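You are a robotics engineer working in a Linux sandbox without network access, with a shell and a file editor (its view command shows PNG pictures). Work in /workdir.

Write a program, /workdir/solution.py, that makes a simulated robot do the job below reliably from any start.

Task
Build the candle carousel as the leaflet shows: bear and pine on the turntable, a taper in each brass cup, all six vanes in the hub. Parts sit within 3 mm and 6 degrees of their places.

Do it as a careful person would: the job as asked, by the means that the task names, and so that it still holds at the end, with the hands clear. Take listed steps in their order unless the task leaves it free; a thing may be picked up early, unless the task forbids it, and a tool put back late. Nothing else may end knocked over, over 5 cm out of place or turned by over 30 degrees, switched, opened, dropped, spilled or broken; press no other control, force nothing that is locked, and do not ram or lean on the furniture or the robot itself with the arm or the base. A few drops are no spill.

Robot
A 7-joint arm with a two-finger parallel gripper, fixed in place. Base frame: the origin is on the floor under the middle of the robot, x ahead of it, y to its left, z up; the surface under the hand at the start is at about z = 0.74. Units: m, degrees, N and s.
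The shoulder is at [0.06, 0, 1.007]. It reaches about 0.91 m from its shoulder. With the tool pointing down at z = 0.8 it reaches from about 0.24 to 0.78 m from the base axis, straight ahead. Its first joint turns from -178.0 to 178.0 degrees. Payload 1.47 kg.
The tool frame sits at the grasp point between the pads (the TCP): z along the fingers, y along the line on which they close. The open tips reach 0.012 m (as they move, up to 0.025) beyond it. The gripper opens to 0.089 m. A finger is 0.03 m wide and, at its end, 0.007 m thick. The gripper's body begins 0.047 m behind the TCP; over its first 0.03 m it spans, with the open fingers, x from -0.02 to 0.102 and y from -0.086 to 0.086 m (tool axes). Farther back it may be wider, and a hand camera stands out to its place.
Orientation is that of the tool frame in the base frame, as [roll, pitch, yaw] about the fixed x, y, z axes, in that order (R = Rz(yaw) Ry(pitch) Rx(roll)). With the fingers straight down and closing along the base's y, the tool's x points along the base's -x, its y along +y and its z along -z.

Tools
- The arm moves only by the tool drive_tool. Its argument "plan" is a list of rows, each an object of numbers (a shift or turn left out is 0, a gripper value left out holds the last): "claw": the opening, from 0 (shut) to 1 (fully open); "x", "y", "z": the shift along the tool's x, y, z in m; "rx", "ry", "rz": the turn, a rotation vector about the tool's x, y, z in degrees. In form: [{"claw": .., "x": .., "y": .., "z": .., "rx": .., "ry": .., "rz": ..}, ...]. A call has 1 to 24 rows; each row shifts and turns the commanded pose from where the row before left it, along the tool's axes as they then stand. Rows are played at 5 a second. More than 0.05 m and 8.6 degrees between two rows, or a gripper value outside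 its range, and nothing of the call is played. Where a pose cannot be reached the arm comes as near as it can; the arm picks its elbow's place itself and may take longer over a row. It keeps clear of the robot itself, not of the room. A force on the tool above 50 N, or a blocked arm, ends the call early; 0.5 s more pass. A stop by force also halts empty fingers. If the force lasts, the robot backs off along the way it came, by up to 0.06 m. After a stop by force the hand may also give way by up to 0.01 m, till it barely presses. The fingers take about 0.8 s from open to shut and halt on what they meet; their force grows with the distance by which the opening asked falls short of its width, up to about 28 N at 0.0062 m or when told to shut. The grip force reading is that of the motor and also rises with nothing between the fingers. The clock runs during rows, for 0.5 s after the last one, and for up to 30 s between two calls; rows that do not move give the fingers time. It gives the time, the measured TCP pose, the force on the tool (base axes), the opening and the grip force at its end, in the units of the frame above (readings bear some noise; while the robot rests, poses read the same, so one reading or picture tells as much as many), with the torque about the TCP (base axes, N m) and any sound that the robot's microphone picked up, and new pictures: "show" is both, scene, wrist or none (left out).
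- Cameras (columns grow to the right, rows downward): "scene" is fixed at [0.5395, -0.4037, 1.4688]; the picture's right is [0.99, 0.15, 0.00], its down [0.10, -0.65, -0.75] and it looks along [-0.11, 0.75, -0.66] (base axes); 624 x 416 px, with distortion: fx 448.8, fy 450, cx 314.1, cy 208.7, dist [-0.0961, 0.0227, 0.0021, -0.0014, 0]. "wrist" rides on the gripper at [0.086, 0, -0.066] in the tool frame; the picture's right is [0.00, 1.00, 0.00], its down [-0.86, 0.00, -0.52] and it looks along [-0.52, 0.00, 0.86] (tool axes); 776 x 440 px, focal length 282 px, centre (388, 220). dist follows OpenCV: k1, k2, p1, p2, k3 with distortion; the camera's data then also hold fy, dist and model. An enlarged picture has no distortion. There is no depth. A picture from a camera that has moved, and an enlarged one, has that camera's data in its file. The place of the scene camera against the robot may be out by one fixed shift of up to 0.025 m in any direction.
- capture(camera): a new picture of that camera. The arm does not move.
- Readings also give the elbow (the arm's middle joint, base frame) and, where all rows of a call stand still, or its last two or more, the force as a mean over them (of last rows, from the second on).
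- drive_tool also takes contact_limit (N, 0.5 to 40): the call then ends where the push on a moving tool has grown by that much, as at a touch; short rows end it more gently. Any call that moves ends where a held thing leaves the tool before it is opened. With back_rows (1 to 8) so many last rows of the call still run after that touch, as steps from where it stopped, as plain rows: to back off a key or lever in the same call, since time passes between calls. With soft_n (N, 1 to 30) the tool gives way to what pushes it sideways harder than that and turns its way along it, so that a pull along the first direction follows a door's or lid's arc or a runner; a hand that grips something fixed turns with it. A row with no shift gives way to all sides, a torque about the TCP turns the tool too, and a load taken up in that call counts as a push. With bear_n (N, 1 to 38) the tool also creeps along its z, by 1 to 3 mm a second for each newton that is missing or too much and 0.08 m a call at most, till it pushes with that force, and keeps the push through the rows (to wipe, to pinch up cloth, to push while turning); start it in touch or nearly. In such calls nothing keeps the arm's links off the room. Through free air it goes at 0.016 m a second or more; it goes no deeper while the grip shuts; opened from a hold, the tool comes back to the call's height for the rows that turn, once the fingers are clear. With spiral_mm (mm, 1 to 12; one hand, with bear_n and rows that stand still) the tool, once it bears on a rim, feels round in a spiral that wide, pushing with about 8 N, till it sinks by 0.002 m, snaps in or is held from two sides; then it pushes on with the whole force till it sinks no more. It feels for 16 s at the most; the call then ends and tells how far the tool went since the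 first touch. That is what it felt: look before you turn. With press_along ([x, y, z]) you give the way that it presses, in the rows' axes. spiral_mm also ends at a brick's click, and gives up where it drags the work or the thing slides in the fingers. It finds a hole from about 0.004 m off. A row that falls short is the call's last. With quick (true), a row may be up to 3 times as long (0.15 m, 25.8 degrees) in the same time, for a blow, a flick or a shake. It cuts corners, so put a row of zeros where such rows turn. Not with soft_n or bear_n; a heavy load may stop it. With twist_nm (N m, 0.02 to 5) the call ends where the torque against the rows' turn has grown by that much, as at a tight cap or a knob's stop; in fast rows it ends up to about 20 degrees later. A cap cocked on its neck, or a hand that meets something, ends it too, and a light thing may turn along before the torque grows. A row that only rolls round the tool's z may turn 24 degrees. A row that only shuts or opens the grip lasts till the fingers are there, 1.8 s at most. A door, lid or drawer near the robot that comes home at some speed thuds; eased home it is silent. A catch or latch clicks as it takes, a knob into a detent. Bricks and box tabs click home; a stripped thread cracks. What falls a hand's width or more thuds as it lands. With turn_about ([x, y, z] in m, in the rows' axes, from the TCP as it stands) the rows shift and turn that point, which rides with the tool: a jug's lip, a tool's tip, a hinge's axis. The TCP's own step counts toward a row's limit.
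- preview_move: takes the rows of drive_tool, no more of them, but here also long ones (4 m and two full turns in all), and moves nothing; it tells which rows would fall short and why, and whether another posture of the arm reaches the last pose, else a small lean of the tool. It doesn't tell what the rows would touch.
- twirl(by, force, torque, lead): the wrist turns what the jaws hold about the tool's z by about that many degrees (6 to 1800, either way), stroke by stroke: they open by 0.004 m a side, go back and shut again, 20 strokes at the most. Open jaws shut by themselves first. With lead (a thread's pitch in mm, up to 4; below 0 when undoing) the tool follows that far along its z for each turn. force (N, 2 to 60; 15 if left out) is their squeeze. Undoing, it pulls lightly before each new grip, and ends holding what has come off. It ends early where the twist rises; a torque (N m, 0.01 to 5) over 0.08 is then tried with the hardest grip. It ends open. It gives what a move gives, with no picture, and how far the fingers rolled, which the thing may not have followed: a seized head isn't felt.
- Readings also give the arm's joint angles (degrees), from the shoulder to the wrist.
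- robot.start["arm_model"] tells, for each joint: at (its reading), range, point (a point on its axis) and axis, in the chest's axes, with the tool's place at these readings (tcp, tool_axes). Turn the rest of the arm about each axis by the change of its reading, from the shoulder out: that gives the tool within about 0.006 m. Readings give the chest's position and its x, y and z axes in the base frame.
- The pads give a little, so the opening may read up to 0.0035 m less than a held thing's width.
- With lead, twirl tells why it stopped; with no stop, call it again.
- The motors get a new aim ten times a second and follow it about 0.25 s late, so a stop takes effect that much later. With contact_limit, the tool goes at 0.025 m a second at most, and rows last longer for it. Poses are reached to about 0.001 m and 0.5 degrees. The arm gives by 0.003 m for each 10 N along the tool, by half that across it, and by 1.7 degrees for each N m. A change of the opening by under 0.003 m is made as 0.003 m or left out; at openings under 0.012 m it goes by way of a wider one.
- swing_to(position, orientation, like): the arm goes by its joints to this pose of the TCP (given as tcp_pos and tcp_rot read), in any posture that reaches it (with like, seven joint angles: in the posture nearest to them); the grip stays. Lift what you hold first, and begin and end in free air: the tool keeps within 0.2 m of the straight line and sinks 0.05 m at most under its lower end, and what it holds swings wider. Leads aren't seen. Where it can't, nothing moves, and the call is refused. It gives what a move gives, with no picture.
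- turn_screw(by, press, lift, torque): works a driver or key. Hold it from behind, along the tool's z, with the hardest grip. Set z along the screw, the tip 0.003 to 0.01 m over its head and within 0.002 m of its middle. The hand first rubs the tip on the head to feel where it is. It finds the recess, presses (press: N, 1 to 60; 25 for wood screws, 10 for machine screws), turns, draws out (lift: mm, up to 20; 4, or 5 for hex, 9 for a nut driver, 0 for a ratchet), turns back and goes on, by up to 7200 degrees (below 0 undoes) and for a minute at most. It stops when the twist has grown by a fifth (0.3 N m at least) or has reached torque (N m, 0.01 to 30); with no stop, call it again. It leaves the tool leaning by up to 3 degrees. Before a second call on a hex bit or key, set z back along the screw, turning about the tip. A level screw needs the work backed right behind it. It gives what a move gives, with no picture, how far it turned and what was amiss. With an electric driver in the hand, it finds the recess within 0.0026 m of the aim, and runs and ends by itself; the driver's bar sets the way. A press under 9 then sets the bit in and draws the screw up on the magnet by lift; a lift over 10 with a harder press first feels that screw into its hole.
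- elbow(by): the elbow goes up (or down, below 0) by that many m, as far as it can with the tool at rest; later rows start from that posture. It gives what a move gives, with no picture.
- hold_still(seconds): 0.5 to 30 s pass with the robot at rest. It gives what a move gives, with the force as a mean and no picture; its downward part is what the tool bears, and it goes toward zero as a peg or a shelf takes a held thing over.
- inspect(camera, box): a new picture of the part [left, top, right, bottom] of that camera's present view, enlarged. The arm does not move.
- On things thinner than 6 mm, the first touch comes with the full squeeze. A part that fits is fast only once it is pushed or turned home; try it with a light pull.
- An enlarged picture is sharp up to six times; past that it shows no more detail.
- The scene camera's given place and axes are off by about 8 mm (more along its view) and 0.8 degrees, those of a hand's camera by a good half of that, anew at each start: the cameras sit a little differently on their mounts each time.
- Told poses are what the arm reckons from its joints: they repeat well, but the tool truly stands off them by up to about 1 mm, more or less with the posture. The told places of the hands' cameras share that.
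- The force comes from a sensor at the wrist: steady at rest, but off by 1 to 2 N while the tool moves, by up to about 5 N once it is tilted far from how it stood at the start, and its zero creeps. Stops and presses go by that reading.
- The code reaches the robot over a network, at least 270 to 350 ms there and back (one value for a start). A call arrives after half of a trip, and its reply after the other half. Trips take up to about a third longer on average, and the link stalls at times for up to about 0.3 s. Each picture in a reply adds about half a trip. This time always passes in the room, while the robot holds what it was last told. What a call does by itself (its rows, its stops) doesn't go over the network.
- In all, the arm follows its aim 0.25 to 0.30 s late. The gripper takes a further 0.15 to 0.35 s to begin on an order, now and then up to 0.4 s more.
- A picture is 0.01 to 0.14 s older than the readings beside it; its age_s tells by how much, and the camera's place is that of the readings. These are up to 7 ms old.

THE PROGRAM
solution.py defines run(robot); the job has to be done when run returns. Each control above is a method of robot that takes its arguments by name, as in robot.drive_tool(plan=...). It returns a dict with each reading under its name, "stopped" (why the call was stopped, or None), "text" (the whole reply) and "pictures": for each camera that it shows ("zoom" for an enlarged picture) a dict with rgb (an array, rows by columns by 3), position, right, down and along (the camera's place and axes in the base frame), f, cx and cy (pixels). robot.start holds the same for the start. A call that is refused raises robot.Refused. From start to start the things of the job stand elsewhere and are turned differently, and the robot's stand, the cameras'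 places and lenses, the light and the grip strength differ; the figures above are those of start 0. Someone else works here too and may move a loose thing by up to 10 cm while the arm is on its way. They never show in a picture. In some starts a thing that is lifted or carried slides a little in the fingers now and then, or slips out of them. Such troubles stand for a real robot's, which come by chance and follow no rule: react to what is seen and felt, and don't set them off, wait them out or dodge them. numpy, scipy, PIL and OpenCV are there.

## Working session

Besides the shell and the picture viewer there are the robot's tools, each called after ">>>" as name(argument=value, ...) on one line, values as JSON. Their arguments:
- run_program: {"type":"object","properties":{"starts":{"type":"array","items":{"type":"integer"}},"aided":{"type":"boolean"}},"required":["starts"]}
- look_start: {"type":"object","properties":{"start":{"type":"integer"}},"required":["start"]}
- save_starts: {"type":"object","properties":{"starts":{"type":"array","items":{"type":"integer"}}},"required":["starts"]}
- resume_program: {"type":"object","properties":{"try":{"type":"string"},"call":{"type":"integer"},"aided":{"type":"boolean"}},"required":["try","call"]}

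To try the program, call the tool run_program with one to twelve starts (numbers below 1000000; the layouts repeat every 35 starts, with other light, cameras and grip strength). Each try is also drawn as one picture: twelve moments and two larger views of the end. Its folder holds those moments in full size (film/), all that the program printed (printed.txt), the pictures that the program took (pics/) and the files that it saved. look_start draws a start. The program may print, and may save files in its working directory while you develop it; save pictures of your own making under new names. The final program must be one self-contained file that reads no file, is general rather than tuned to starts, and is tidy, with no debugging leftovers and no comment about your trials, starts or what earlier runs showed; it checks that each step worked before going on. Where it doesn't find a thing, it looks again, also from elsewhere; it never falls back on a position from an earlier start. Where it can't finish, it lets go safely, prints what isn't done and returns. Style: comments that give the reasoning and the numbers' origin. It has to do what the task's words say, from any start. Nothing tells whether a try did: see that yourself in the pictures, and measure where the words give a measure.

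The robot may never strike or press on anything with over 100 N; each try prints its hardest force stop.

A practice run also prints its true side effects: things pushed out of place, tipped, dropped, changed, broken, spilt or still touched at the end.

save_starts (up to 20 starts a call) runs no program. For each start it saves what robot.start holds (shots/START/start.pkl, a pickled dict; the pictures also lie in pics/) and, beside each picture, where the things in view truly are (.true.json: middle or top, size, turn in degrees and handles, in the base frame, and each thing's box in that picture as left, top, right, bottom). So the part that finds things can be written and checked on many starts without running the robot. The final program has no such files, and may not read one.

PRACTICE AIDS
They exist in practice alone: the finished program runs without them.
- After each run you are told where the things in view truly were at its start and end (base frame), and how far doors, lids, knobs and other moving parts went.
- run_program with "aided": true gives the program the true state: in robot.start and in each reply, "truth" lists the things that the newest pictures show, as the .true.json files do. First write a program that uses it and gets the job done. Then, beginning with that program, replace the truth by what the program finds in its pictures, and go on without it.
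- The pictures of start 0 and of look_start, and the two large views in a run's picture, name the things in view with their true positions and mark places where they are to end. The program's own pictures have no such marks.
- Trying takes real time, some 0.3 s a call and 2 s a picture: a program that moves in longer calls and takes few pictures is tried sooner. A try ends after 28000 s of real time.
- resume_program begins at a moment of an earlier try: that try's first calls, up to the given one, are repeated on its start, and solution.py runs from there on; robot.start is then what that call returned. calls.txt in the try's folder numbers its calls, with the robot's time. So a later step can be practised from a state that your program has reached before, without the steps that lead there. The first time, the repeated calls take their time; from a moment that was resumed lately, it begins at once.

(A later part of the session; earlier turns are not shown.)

```bash
cd /workdir && cat src/50_vision.py
```

```text
# ---------------------------------------------------------------------------
# Pictures, and fitting a shape's edges to them
# ---------------------------------------------------------------------------

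# Each colour's range in log(red / green), log(blue / green) and log(green), counted from the
# table's own green: that takes out the camera's colour cast and most of its exposure.
HUES = {"table": ((-0.13, 0.16), (-0.15, 0.10), (-1.6, 0.8)),
        "wood": ((0.22, 0.75), (-0.52, 0.00), (-1.6, 9)),
        "red": ((0.50, 9), (-0.05, 9), (-9, 9)),
        "amber": ((0.10, 1.10), (-9, -0.45), (-9, 9)),
        "green": ((-9, -0.13), (-9, 0.2), (-9, 0.2)),
        "black": ((0.08, 0.44), (0.00, 0.60), (-9, -0.05)),
        "white": ((0.10, 0.33), (0.07, 0.32), (0.0, 9)),
        "steel": ((-9, 9), (-9, 9), (-9, 9))}
HUE_RANGES = np.array([HUES[name] for name in COLOURS], np.float32)


def hues(rgb):
    logs = np.log(np.maximum(rgb, 0) + np.float32(6))
    return np.stack([logs[..., 0] - logs[..., 1], logs[..., 2] - logs[..., 1], logs[..., 1]], -1)


class Lens:
    """What is learnt about the hand camera: its true seat, and how it shows the table."""

    def __init__(self):
        self.correction, self.table_hue = np.eye(4), np.zeros(3, np.float32)

    def learn_hue(self, views):
        samples = np.vstack([hues(view.blurred(1.0)[::4, ::4]).reshape(-1, 3) for view in views])
        self.table_hue = np.median(samples[(samples[:, :2] < -0.05).all(1)], axis=0)

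    def likeness(self, rgb, colour):
        """From 0 to 1: how well the pixels match the colour (an index, or one for each row)."""
        hue, ranges = hues(rgb) - self.table_hue, HUE_RANGES[colour]
        inside = np.minimum(hue - ranges[..., 0], ranges[..., 1] - hue) / (0.08, 0.08, 0.3)
        return np.clip(inside.min(-1) + 0.5, 0, 1).astype(np.float32)


@functools.lru_cache(64)
def hand_shape(opening_mm):
    """The part of the hand that its camera can see, a little enlarged away from the grip."""
    boxes = hand_boxes(opening_mm * MM)[:6] + MM * np.array([(-0.7, 0, 0), (0.7, 0.7, 0.7)])
    boxes[:, 0, 2] = np.maximum(boxes[:, 0, 2], -70 * MM)
    shape = Shape("black")
    for corners in box_corners(boxes):
        shape.add_solid(corners / MM)
    return shape.done(0)


def hidden(points, eye, bodies):
    behind = np.zeros(len(points), bool)
    for shape, T in bodies:
        behind |= shape.hides(apply(inv(T), points), apply(inv(T), eye))
    return behind


class View:
    """One picture of the hand camera, with where the hand was."""

    def __init__(self, picture, tool, opening, lens):
        self.rgb, self.f, self.lens, self.tool = picture["rgb"], picture["f"], lens, tool
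        self.centre = np.array([picture["cx"], picture["cy"]]) - 0.5
        self.size = np.array(self.rgb.shape[1::-1])
        axes = np.transpose([picture["right"], picture["down"], picture["along"]])
        self.told = pose(Rotation.from_matrix(axes).as_matrix(), picture["position"])
        self.hand = hand_shape(round(opening / MM * 2) / 2)
        self.cache = {}

    @property
    def camera(self):
        return self.told @ self.lens.correction

    def project(self, points):
        """Pixels and depths of points in the base frame."""
        X = apply(inv(self.camera), points)
        return X[..., :2] / np.maximum(X[..., 2:], 1e-3) * self.f + self.centre, X[..., 2]

    def shows(self, points, border=3):
        pixels, depth = self.project(points)
        return (depth > 0.02) & ((pixels > border) & (pixels < self.size - 1 - border)).all(-1)

    def blurred(self, sigma):
        """Blurred by the nearest power of two; kept as bytes to spare memory."""
        sigma = 2.0 ** round(np.log2(sigma))
        if sigma not in self.cache:
            self.cache[sigma] = cv2.GaussianBlur(self.rgb, (0, 0), 0.8 * sigma)
        return self.cache[sigma].astype(np.float32)

    def colour_map(self, colour):
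        if colour not in self.cache:
            likeness = self.lens.likeness(self.blurred(1.0), COLOURS.index(colour))
            self.cache[colour] = (255 * likeness).astype(np.uint8)
        return self.cache[colour]

    def cover(self, bodies):
        """A mask of the pixels that these (shape, pose) pairs take up."""
        mask = np.zeros(self.size[::-1], np.uint8)
        for shape, T in bodies:
            for hull in shape.hulls:
                pixels, depth = self.project(apply(T, hull))
                if depth.min() > 0.005:
                    cv2.fillConvexPoly(mask, cv2.convexHull(pixels.round().astype(np.int32)), 1)
        return cv2.dilate(mask, np.ones((3, 3), np.uint8))

    def lines(self, bodies):
        """Sharp edges other than those of the hand and of these (shape, pose) pairs: for each
        of their pixels, that pixel and one a step along the edge (homogeneous)."""
        logs = np.log(self.blurred(1.0) + 20)
        dx, dy = (cv2.Sobel(logs, -1, *order) for order in ((1, 0), (0, 1)))
        # An edge starts at a step of a fifth in brightness, and goes on down to a tenth.
        marks = cv2.Canny((1000 * dx).astype(np.int16), (1000 * dy).astype(np.int16), 300, 600,
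                          L2gradient=True)
        marks[cv2.dilate(self.cover([(self.hand, self.tool)]), np.ones((5, 5))) > 0] = 0
        for shape, T in bodies:
            pixels, depth = self.project(apply(T, shape.edges[:, :6].reshape(-1, 2, 3)))
            cv2.polylines(marks, pixels[depth.min(1) > 0.02].round().astype(np.int32), False, 0, 3)
        rows, columns = np.nonzero(marks)
        normal = np.angle(((dx + 1j * dy)[rows, columns] ** 2).sum(1)) / 2
        pixels = np.c_[columns, rows, np.ones(len(rows))]
        return np.stack([pixels, pixels + np.c_[-np.sin(normal), np.cos(normal), 0 * rows]], 1)

    def hidden(self, points, bodies):
        """Which points lie behind the hand or behind these (shape, pose) pairs."""
        return hidden(points, self.camera[:3, 3], [(self.hand, self.tool), *bodies])


class Edges:
    """Points along a shape's visible edges in one view, each matched to an edge in the picture.

    offset is how far (m, at the point's depth) the picture's edge lies along the normal.
    """

    def __init__(self, shape, T, view, reach, others=(), most=260):
        self.view = view
        self.sample(shape, T, others, most)
        self.count = len(self.points)
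        if self.count:
            self.match(reach)

    def sample(self, shape, T, others, most):
        view, E = self.view, shape.edges
        eye = apply(inv(T), view.camera[:3, 3])
        sight = unit(eye - E[:, :3])
        facing = np.c_[(sight * E[:, 6:9]).sum(1), (sight * E[:, 9:12]).sum(1)]
        (a, depth), (b, far_depth) = (view.project(apply(T, E[:, k:k + 3])) for k in (0, 3))
        outline = (facing[:, 0] > 0) != (facing[:, 1] > 0)
        # A crease counts only where both its faces are some pixels wide.
        crease = (E[:, 14] == 0) & ((facing * E[:, 12:14]).min(1) * view.f > 3.5 * depth)
        framed = ((np.maximum(a, b) > 0) & (np.minimum(a, b) < view.size)).all(1)
        length = np.linalg.norm(b - a, axis=1) * ((outline | crease) & framed)
        ends = np.cumsum(length * (np.minimum(depth, far_depth) > 0.02))
        spacing = max(3.0, ends[-1] / most)
        along = np.arange(spacing / 2, ends[-1], spacing)
        e = np.searchsorted(ends, along)
        own = E[e, 3:6] + (E[e, :3] - E[e, 3:6]) * ((ends[e] - along) / length[e])[:, None]
        points = apply(T, own)
        keep = view.shows(points) & ~shape.hides(own, eye)
        keep[keep] = ~view.hidden(points[keep], others)
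        e, self.points = e[keep], points[keep]
        self.pixels, self.depth = view.project(self.points)
        self.outline, self.colour = outline[e], E[e, 15].astype(int)
        normal = unit(b - a)[e][:, ::-1] * (1, -1)
        outward = view.project(apply(T, own[keep] + MM * (E[e, 6:9] + E[e, 9:12])))[0] - self.pixels
        self.normal = np.where((normal * outward).sum(1, keepdims=True) < 0, -normal, normal)
        self.share = keep.sum() / max(len(keep), 1)

    def match(self, reach):
        view, rows = self.view, np.arange(self.count)
        scale = self.depth / view.f
        reach = max(reach / np.median(scale), 2.0)
        step = max(0.5, reach / 10)
        ruler, image = np.arange(-16, 17) * step, view.blurred(max(step, 1.0))
        profile = 0
        for aside in (-1.5, 0, 1.5):
            start = self.pixels + self.normal[:, ::-1] * (1, -1) * aside * max(step, 1.0)
            grid = (start[:, None] + self.normal[:, None] * ruler[:, None]).astype(np.float32)
            profile = profile + cv2.remap(image, grid[..., 0], grid[..., 1], cv2.INTER_CUBIC,
                                          borderMode=cv2.BORDER_REPLICATE) / 3
        slope = np.linalg.norm(profile[:, 4:-2] - profile[:, 2:-4], axis=2)
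        before, middle, after = slope[:, :-2], slope[:, 1:-1], slope[:, 2:]
        contrast = middle / min(step, 1.0) / (profile[:, 4:-4].mean(2) + 30)
        strength = contrast ** 2 / (contrast ** 2 + 0.07 ** 2)
        # An outline is best where the part's colour ends; a crease has that colour on both sides.
        own = view.lens.likeness(profile, self.colour[:, None])
        inner, outer = (own[:, :-8] + own[:, 1:-7]) / 2, (own[:, 8:] + own[:, 7:-1]) / 2
        fitting = inner * np.where(self.outline[:, None], 1 - 0.6 * outer, 0.4 + 0.6 * outer)
        merit = ((middle > before) & (middle >= after)) * strength * (0.15 + fitting)
        merit *= np.exp(-0.5 * (ruler[4:-4] / (0.7 * reach)) ** 2)
        best = merit.argmax(1)
        a, b, c = before[rows, best], middle[rows, best], after[rows, best]
        peak = np.clip(0.5 * (a - c) / np.minimum(a - 2 * b + c, -1e-6), -0.5, 0.5)
        self.offset = (ruler[4:-4][best] + peak * step) * scale
        self.quality = (merit.max(1) > 0) * strength[rows, best] * (0.3 + 0.7 * inner[rows, best])
        self.importance = np.where(self.outline, 1.0, 0.4)
        # What a view can be off by: the model's sizes, the camera's seat, a part of a pixel.
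        self.noise = 0.1 * MM + 0.0015 * np.median(self.depth) + 0.3 * np.median(scale)

    def gradient(self):
        """How the offset's aim changes as a point moves (base frame)."""
        slant = (self.normal * (self.pixels - self.view.centre)).sum(1) / self.view.f
        return np.c_[self.normal, -slant] @ self.view.camera[:3, :3].T

    def weight(self):
        """The errors within a view go together, so it counts as a dozen measurements at most."""
        return self.quality * self.importance * 12 / max(self.count, 40) / self.noise ** 2

    def support(self):
        """How much of the edges is borne out by the picture, and how much there is in all."""
        close = np.exp(-0.5 * (self.offset / (0.7 * self.noise)) ** 2)
        part = self.importance * self.share / self.count
        return np.array([(part * close * self.quality).sum(), part.sum()])


def robust_step(J, offset, weight, noise, reach, stiffness, pull):
    """Least squares with a prior; offsets far from the bulk count less in each round."""
    step = np.zeros(J.shape[1])
    for width in (1.0, 0.7, 0.5, 0.35, 0.25):
        misfit = (offset - J @ step) / np.maximum(width * reach, 0.6 * noise)
        w = weight / (1 + misfit ** 2) ** 2
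        step = np.linalg.solve(J.T @ (J * w[:, None]) + stiffness,
                               J.T @ (w * offset) + stiffness @ pull)
    return step


def stiffness_of(sigma, axes=np.eye(3)):
    """The prior's weights from its spreads: three in mm and three in degrees, along `axes`."""
    spread = np.r_[np.array(sigma[:3]) * MM, np.radians(sigma[3:])]
    frame = np.kron(np.eye(2), axes)
    return frame @ np.diag(spread ** -2.0) @ frame.T


def offset_to(T, goal):
    return np.r_[goal[:3, 3] - T[:3, 3], turn_vector(goal[:3, :3] @ T[:3, :3].T)]


# Spreads of a pose's prior: shifts in mm, turns in degrees.
STANDING = (15, 15, 0.6, 0.15, 0.15, 25)
ON_END = (15, 15, 5, 3, 3, 25)
FREE = (15, 15, 12, 30, 30, 30)
IN_SEAT = (2, 2, 2, 3, 3, 4)
# How far (mm) edges are looked for in each round of a fit.
FROM_AFAR, NEARBY = (9, 6, 4, 2.5, 1.5, 1), (3, 2, 1.2, 0.8)

Fit = collections.namedtuple("Fit", "pose support seen")


def fit(shape, prior, views, sigma=STANDING, reaches=FROM_AFAR, others=(), axes=np.eye(3),
        start=None):
    """Move the shape till its edges lie on those in the pictures.

    support is the share of its edges that the pictures bear out; seen counts the views,
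    each by the share of the edges that it shows.
    """
    T, stiffness = prior if start is None else start, stiffness_of(sigma, axes)
    for reach in (*reaches, None):
        found = [Edges(shape, T, view, (reach or 1) * MM, others) for view in views]
        found = [edges for edges in found if edges.count >= 6]
        if not found:
            return Fit(T, 0.0, 0.0)
        if reach is None:
            borne_out, total = sum(edges.support() for edges in found)
            return Fit(T, borne_out / total, sum(edges.share for edges in found))
        G = np.vstack([edges.gradient() for edges in found])
        arm = np.vstack([edges.points for edges in found]) - T[:3, 3]
        T = nudge(T, robust_step(
            np.c_[G, np.cross(arm, G)], np.concatenate([edges.offset for edges in found]),
            np.concatenate([edges.weight() for edges in found]),
            np.concatenate([np.full(edges.count, edges.noise) for edges in found]),
            reach * MM, stiffness, offset_to(T, prior)))


def calibrate(lens, shape, T, views, others=()):
    """Fit the camera's seat together with a standing thing of known size; gives its pose.

    The seat is given as off by about 5 mm and half a degree. Views with the hand turned
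    differently tell it from the thing's place.
    """
    stiffness = stiffness_of(STANDING)
    stiffness = np.block([[stiffness, 0 * stiffness],
                          [0 * stiffness, stiffness_of((6, 6, 6, 0.8, 0.8, 0.8))]])
    prior = T
    for reach in (12, 12, *FROM_AFAR, 1):
        found = [Edges(shape, T, view, reach * MM, others, 500) for view in views]
        found = [edges for edges in found if edges.count >= 6]
        if not found:
            break
        rows = []
        for edges in found:
            G, camera = edges.gradient(), edges.view.camera
            seen = G @ camera[:3, :3]
            rows.append(np.c_[G, np.cross(edges.points - T[:3, 3], G), -seen,
                              -np.cross(apply(inv(camera), edges.points), seen)])
        step = robust_step(
            np.vstack(rows), np.concatenate([edges.offset for edges in found]),
            np.concatenate([4 * edges.weight() for edges in found]),
            np.concatenate([np.full(edges.count, edges.noise) for edges in found]), reach * MM,
            stiffness, np.r_[offset_to(T, prior), -offset_to(np.eye(4), lens.correction)])
        T, lens.correction = nudge(T, step[:6]), lens.correction @ nudge(np.eye(4), step[6:])
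    return T


# ---------------------------------------------------------------------------
# Searching the table for a kind of thing
# ---------------------------------------------------------------------------

CELL, STOREY = 3 * MM, 6 * MM


def beyond(outline, points):
    """How far points lie outside the table's edges; below 0 within."""
    return (points[..., :2] @ outline[:, :2].T + outline[:, 2]).max(-1)


def some(rows, count):
    return rows[np.linspace(0, len(rows) - 1, min(len(rows), count)).astype(int)]


Template = collections.namedtuple("Template", "within colours outside rim normals")


@functools.lru_cache(None)
def template(kind, rest):
    """Points on and in the thing with their colours, points just outside its outline from
    above, and points of that outline with the doubled angles of their normals."""
    shape, T = kind.shape, kind.rests[rest]
    cloud = apply(T, shape.cloud)
    cell = max(CELL, shape.radius / 28)
    index = np.round(cloud[:, :2] / cell).astype(int)
    low = index.min(0) - 4
    top = np.full(index.max(0) - low + 5, -1)
    order = np.argsort(cloud[:, 2])
    top[tuple((index[order] - low).T)] = order
    filled = top >= 0
    inner = ndimage.binary_erosion(ndimage.binary_closing(filled))
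    on, deep = some(top[inner & filled], 50), some(np.arange(len(cloud)), 30)
    away, nearest = ndimage.distance_transform_edt(~filled, return_indices=True)
    ring = (away > 1) & (away <= 2)
    outside = np.c_[(np.argwhere(ring) + low) * cell, cloud[top[tuple(nearest[:, ring])], 2]]
    dx, dy = np.gradient(ndimage.gaussian_filter(filled * 1.0, 1.2))
    return Template(np.r_[cloud[on], apply(T, shape.core[deep])], shape.cloud_colours[np.r_[on, deep]],
                    some(outside, 45), some(cloud[top[filled & ~inner]], 70),
                    some(2 * np.arctan2(dy, dx)[filled & ~inner], 70))


class TopView:
    """Several pictures laid onto level planes (storeys) over a square of the table.

    A point of a thing has that thing's colour in every picture, and a point of its outline
    lies on an edge, so a pose is scored by looking its template up at the points' own heights.
    """

    def __init__(self, views, centre, half):
        self.views, self.low = views, np.array(centre[:2]) - half
        self.count = int(2 * half / CELL)
        self.clear = [1 - view.cover([(view.hand, view.tool)]) for view in views]
        self.lasting = {}
        self.explain([])

    def explain(self, bodies):
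        """Name the (shape, pose) pairs that are known, so that they are not found again."""
        self.bodies, self.passing = bodies, {}
        self.covered = [view.cover(bodies) for view in self.views]

    def to_pixels(self, view, storey):
        """The homography from (column, row) of a storey's cells to the view's pixels."""
        M = inv(view.camera) @ shift(*self.low, TABLE + storey * STOREY)
        H = np.array([[view.f, 0, view.centre[0]], [0, view.f, view.centre[1]], [0, 0, 1]])
        return H @ np.c_[M[:3, 1] * CELL, M[:3, 0] * CELL, M[:3, 3]]

    def layer(self, name, storey):
        """The number of pictures that show a cell ("clear"), or the share of them in which it has
        a colour, is "known", or has a colour and is not known ("new" and the colour)."""
        store = self.passing if name == "known" or name.startswith("new ") else self.lasting
        if (name, storey) not in store:
            total, steps = 0, np.arange(self.count, dtype=np.float32)
            for view, clear, covered in zip(self.views, self.clear, self.covered):
                image = (1 if name == "clear" else covered if name == "known"
                         else view.colour_map(name.split()[-1]) / np.float32(255))
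                image = (image * clear * (1 - covered * ("new" in name))).astype(np.float32)
                H = self.to_pixels(view, storey)
                ahead = H[2, 0] * steps + H[2, 1] * steps[:, None] + H[2, 2] > 0.02
                total += ahead * cv2.warpPerspective(image, H, ahead.shape,
                                                     flags=cv2.INTER_LINEAR | cv2.WARP_INVERSE_MAP)
            store[name, storey] = total if name == "clear" else total / self.witnesses(storey)
        return store[name, storey]

    def witnesses(self, storey):
        return np.maximum(self.layer("clear", storey), 1)

    def new_share(self, colour, storey):
        """Like the colour's layer, but pictures with a known thing in the way have no say."""
        return self.layer("new " + colour, storey) / np.maximum(1 - self.layer("known", storey), 0.3)

    def edge_layer(self, storey):
        """Edges that no known thing explains: complex numbers with their normals' doubled angles."""
        if "lines" not in self.passing:
            self.passing["lines"] = [view.lines(self.bodies) for view in self.views]
        if ("edges", storey) not in self.passing:
            total = 0
            for view, lines in zip(self.views, self.passing["lines"]):
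                flat = lines @ np.linalg.inv(self.to_pixels(view, storey)).T
                flat = flat[..., 1::-1] / flat[..., 2:]
                flat = flat[((flat > 0) & (flat < self.count - 1)).all((1, 2))]
                along = (flat[:, 1] - flat[:, 0]) @ (1, 1j)
                grid = np.zeros((self.count, self.count), np.complex64)
                np.add.at(grid, tuple(flat[:, 0].round().astype(int).T), -along ** 2 / np.abs(along))
                # Spread over a cell to each side, a lone line comes to a strength of about 1.
                grid = 2.5 * ndimage.gaussian_filter(grid, 0.9, truncate=2)
                total += grid / np.maximum(np.abs(grid), 1)
            self.passing["edges", storey] = total / self.witnesses(storey)
        return self.passing["edges", storey]

    def table_outline(self):
        """The four edges of the largest green patch's rectangle, as outward line equations."""
        green = ndimage.binary_opening(self.layer("table", 0) > 0.5, np.ones((3, 3)))
        labels, _ = ndimage.label(ndimage.binary_closing(green, np.ones((5, 5))))
        largest = np.argmax(np.bincount(labels.ravel())[1:]) + 1
        places = np.argwhere(labels == largest) * CELL + self.low
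        return ConvexHull(cv2.boxPoints(cv2.minAreaRect(places.astype(np.float32)))).equations

    def strangers(self, outline):
        """Columns of points, 90 mm high, where something unknown stands on the table."""
        odd = np.ones((self.count, self.count), bool)
        for storey in (0, 2):
            odd &= self.layer("table", storey) + self.layer("known", storey) < 0.25
            odd &= self.layer("clear", storey) > 2
        places = np.argwhere(ndimage.binary_opening(odd, np.ones((6, 6)))[::2, ::2])
        places = places * 2 * CELL + self.low
        places = places[beyond(outline, places) < -0.015]
        return np.vstack([level(places, TABLE + z * MM) for z in range(0, 91, 10)])

    def search(self, kind, outline, rests=(0,), heights=(0,), most=6, by_edges=False):
        """The likeliest poses, best first, with their scores (1 at the most)."""
        finds = []
        for rest, height in itertools.product(rests, heights):
            finds += self.scan(kind, rest, height, outline, most, by_edges)
        kept = []
        for score, T in sorted(finds, key=lambda find: -find[0]):
            if len(kept) < most and not any(alike(kind, T, other, 0.3 * kind.shape.radius, 25)
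                                            for _, other in kept):
                kept.append((score, T))
        return kept

    def probes(self, form, height, by_edges):
        """(point, layer, weight) for a template; a complex weight turns with the thing."""
        def storey(point):
            index = round((point[2] + height) / STOREY)
            return index if index <= 8 else index // 3 * 3 + 1

        # One picture that shows another colour clears a cell, hence the powers.
        @functools.lru_cache(None)
        def body(colour, index):
            if by_edges:
                return 0.4 * self.layer(colour, index) ** 2
            return self.new_share(colour, index) ** 2 + 0.3 * self.layer("known", index) ** 4

        main = COLOURS[np.bincount(form.colours).argmax()]
        beside = functools.lru_cache(None)(lambda index: self.new_share(main, index) ** 4)
        probes = [(point, body(COLOURS[colour], storey(point)), 1 / len(form.within))
                  for point, colour in zip(form.within, form.colours)]
        if by_edges:
            return probes + [(point, self.edge_layer(storey(point)), np.exp(-1j * normal) / len(form.rim))
                             for point, normal in zip(form.rim, form.normals)]
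        return probes + [(point, beside(storey(point)), -0.8 / len(form.outside))
                         for point in form.outside]

    def scan(self, kind, rest, height, outline, most, by_edges):
        form = template(kind, rest)
        points, layers, weights = zip(*self.probes(form, height, by_edges))
        points = np.array(points)
        # The thing's middle can only be near cells that suit some of the points around it.
        middle = np.median(form.within, axis=0)
        central = np.argsort(np.linalg.norm(form.within - middle, axis=1))[:8]
        suits = np.mean([layers[k] for k in central], axis=0)
        cells = np.argwhere(ndimage.maximum_filter(suits, 7) > (0.2 if by_edges else 0.35))
        stride = 1 + int(kind.shape.radius / 0.11)
        cells = cells[(beyond(outline, cells * CELL + self.low) < 0.02) & (cells % stride == 0).all(1)]
        if not len(cells):
            return []
        flat, finds = cells @ (self.count, 1), []
        for yaw in np.arange(0, 360 if rest else kind.period or 1, 6 if kind.shape.radius > 0.05 else 12):
            hops = np.round(apply(rot("z", yaw), points - middle)[:, :2] / CELL).astype(int)
            spin = np.exp(-2j * np.radians(yaw))
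            score = sum((layer.take(flat + hop, mode="clip")
                         * (weight * spin if isinstance(weight, complex) else weight)).real
                        for layer, weight, hop in zip(layers, weights, hops @ (self.count, 1)))
            for _ in range(min(most, 8)):
                cell = cells[score.argmax()]
                finds.append((float(score.max()), shift(*(cell * CELL + self.low), TABLE + height)
                              @ rot("z", yaw) @ shift(*-middle[:2]) @ kind.rests[rest]))
                score[np.abs(cells - cell).max(1) * CELL < 0.4 * kind.shape.radius] = -9
        return [find for find in finds if find[0] > 0.25]


def alike(kind, A, B, distance, angle):
    """Whether two poses agree that closely, allowing for the kind's symmetry."""
    if np.linalg.norm(apply(A, kind.shape.centre) - apply(B, kind.shape.centre)) > distance:
        return False
    change = inv(A) @ B
    spin = wrap(heading(change), kind.period) if kind.period else 0
    return lean(change) < angle and abs(spin) < angle
```

```bash
cd /workdir && cat src/60_scene.py
```

```text
# ---------------------------------------------------------------------------
# What stands where
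# ---------------------------------------------------------------------------

# The share of its edges that the pictures bear out: about a quarter for a wrong pose, a half for
# a small dark thing from afar, three quarters from close by.
GONE, FOUND, SURE = 0.27, 0.4, 0.65
# How a thing is searched for: by colour as it usually stands, by its edges where it lies on
# something of its own colour, and on any of its sides.
USUAL, ON_WOOD, FALLEN = range(3)
# The play of the carousel's bearings, as spreads about the seat; both spin freely.
PLAY = {TURNTABLE: (0.6, 0.6, 0.4, 0.8, 0.8, 15), HUB: (1.5, 1.5, 0.4, 1.5, 1.5, 15)}


class Thing:
    """Something on the table. Once built in, it has a parent and rides on it."""

    def __init__(self, kind, T):
        self.kind, self.local = kind, T
        self.parent = self.seat = None
        self.troubles = 0

    @property
    def pose(self):
        return self.local if self.parent is None else self.parent.pose @ self.local

    def put(self, T):
        self.local = T if self.parent is None else inv(self.parent.pose) @ T

    def attach(self, parent, seat):
        T = self.pose
        self.parent, self.seat = parent, seat
        self.put(T)

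    @property
    def body(self):
        return self.kind.shape, self.pose

    @property
    def cloud(self):
        return apply(self.pose, self.kind.shape.cloud)

    @property
    def corners(self):
        return apply(self.pose, self.kind.shape.corners)

    @property
    def centre(self):
        return apply(self.pose, self.kind.shape.centre)

    @property
    def standing(self):
        return lean(self.pose) < 3 and abs(self.pose[2, 3] - TABLE) < 2 * MM


def share_shown(view, shape, T, others=()):
    probes = apply(T, some(shape.cloud, 30))
    return (view.shows(probes) & ~view.hidden(probes, others)).mean()


def telling_views(views, shape, T, most=5):
    """The views that show the most of the shape, and show it largest."""
    def worth(view):
        distance = np.linalg.norm(view.camera[:3, 3] - apply(T, shape.centre))
        return share_shown(view, shape, T) ** 2 * view.f / distance
    return sorted(views, key=worth, reverse=True)[:most]


def best_fit(kind, T, views, others, sigma=STANDING, enough=1.0):
    """Fit from T and from the poses that could be mistaken for it, till one is good enough."""
    views, best = telling_views(views, kind.shape, T), Fit(T, 0.0, 0.0)
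    for doubt in kind.doubts:
        best = max(best, fit(kind.shape, T @ doubt, views, sigma, others=others),
                   key=lambda found: found.support * min(found.seen, 1))
        if best.support > (min(enough, 0.75) if kind is VANE else enough):
            break
    return best


class Scene:
    def __init__(self):
        self.things, self.outline, self.strangers = [], None, np.zeros((0, 3))

    def all(self, kind):
        return [thing for thing in self.things if thing.kind is kind]

    def one(self, kind):
        return next(iter(self.all(kind)), None)

    def loose(self, kind):
        return [thing for thing in self.all(kind) if thing.parent is None]

    def children(self, parent):
        return [thing for thing in self.things if thing.parent is parent]

    def family(self, thing):
        return [thing] + [kin for child in self.children(thing) for kin in self.family(child)]

    def bodies(self, *but):
        return [thing.body for thing in self.things if thing not in but]

    def missing(self):
        return [kind for kind in KINDS if len(self.all(kind)) < kind.count]

    def forget(self, thing):
        gone = self.family(thing)
        self.things = [other for other in self.things if other not in gone]

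    def overlaps(self, kind, T, leeway=1):
        """Whether a thing at T would run through a known one or through the table."""
        core = apply(T, some(kind.shape.core, 150))
        inside = core[:, 2] < TABLE - 2 * MM
        for shape, other in self.bodies():
            inside |= shape.clearance(apply(inv(other), core)) < 0
        # The solids have no holes, and a taper stands in its block with a fifth of its length.
        return inside.mean() > leeway * (0.35 if kind is TAPER else 0.2)

    def covered(self, thing):
        """Whether another loose part lies over this one."""
        cloud = thing.cloud
        tree = cKDTree(cloud[:, :2])
        for other in self.things:
            if other is not thing and other.parent is None and other.kind.entry:
                distance, index = tree.query(other.cloud[:, :2])
                over = distance < 2 * MM
                if over.any() and np.median(other.cloud[over, 2] - cloud[index[over], 2]) > 0:
                    return True
        return False

    def refit(self, thing, views):
        """Bring a thing's pose up to date if the pictures bear it out; gives the fit."""
        kind, prior, others = thing.kind, thing.pose, self.bodies(thing)
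        if thing.parent is None:
            sigma = STANDING if thing.standing else IN_SEAT if kind is TAPER and lean(prior) < 6 else FREE
        else:
            seat = thing.parent.pose @ thing.seat
            sigma = PLAY.get(kind, IN_SEAT)
            if kind in PLAY:
                prior = seat @ rot("z", heading(inv(seat) @ prior))
        found = fit(kind.shape, prior, telling_views(views, kind.shape, prior), sigma, NEARBY, others)
        if found.support < SURE and (thing.parent is None or kind in PLAY):
            found = max(found, best_fit(kind, prior, views, others, sigma, SURE + 0.1),
                        key=lambda other: other.support + 0.03 * (other is found))
        if found.support > FOUND:
            self.turn_least(thing, found.pose, views)
        return found

    def turn_least(self, thing, T, views):
        """Put the thing at T, or at the twin of T that suits what rides on it."""
        period, before = thing.kind.period or 360, heading(thing.pose)
        spin = heading(T) - before
        if self.children(thing):
            T = T @ rot("z", wrap(spin, period) - spin)
        if self.children(thing) and abs(wrap(spin, period)) > 8:
            def suits(twin):
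                thing.put(twin)
                return sum(fit(child.kind.shape, child.pose, views, IN_SEAT, NEARBY,
                               self.bodies(child)).support for child in self.children(thing))
            T = max((T @ twin for twin in spins(period, 360)), key=suits)
        thing.put(T)

    def take_stock(self, top):
        """Keep the loose things that are still in their places, and search for the rest."""
        for thing in [thing for thing in self.things if thing.parent is None]:
            if thing.kind is LEAFLET or self.refit(thing, top.views).support < FOUND:
                if thing.kind is BASE:
                    self.find_base(top)
                else:
                    self.forget(thing)
        self.search_all(top, (USUAL, FALLEN))

    def search_all(self, top, efforts):
        for effort in efforts:
            for kind in self.missing():
                while kind in self.missing() and self.search(kind, top, effort):
                    pass

    def find_base(self, top):
        """Nothing else is as large and red, so its colour finds it, whatever stands on it."""
        top.explain([])
        for _, T in top.search(BASE, self.outline, most=1):
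            if not self.all(BASE):
                self.things.append(Thing(BASE, T))
            base = self.one(BASE)
            self.turn_least(base, best_fit(BASE, T, top.views, []).pose, top.views)

    def guesses(self, kind, top, effort):
        """Rough poses with the spreads of their priors: where the kit keeps this kind, and then
        what the top view offers."""
        keeper, seats = {VANE: (HOLDER, SLOTS), TAPER: (BLOCK, BORES)}.get(kind, (None, ()))
        kept = [thing.pose @ seat for thing in self.all(keeper) for seat in seats]
        rests = (0,) if effort == USUAL else range(len(kind.rests))
        heights = (0, 12 * MM, 22 * MM)[:3 if effort != USUAL and kind.entry else 1 + (kind is VANE)]
        top.explain(self.bodies())
        finds = [T for _, T in top.search(kind, self.outline, rests, heights, 16, effort == ON_WOOD)
                 if not self.overlaps(kind, T, 2)]
        sigma = (FREE if kind is VANE or (effort != USUAL and kind.entry)
                 else ON_END if kind is TAPER else STANDING)
        return ([(T, IN_SEAT) for T in kept if not self.overlaps(kind, T)]
                + [(T, sigma) for T in finds[:kind.count - len(self.all(kind)) + 2 + effort]])

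    def search(self, kind, top, effort):
        """Add what can be found of this kind. Tells whether there was anything."""
        fits, before = [], len(self.things)
        for T, sigma in self.guesses(kind, top, effort):
            if kind is LEAFLET:
                # Its print is full of false edges, and its colour alone places it well enough.
                self.things.append(Thing(kind, T))
                return True
            if sigma is IN_SEAT:
                fits.append(fit(kind.shape, T, telling_views(top.views, kind.shape, T), sigma,
                                NEARBY, self.bodies()))
            elif not any(found.support > SURE and alike(kind, T, found.pose, 0.02, 45)
                         for found in fits):
                fits.append(best_fit(kind, T, top.views, self.bodies(), sigma))
        # Pale wood has strong edges all over, so a vane has to do better than other things.
        # Doubtful finds wait until the sure ones have explained their part of the pictures.
        least = SURE if effort == ON_WOOD else FOUND + 0.12 * (kind is VANE or effort == FALLEN)
        least = max([least] + [found.support - 0.15 for found in fits if found.seen > 0.7])
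        for found in sorted(fits, key=lambda found: -found.support):
            if (found.support > least and found.seen > 0.7 and kind in self.missing()
                    and not self.overlaps(kind, found.pose)):
                self.things.append(Thing(kind, found.pose))
        return len(self.things) > before
```

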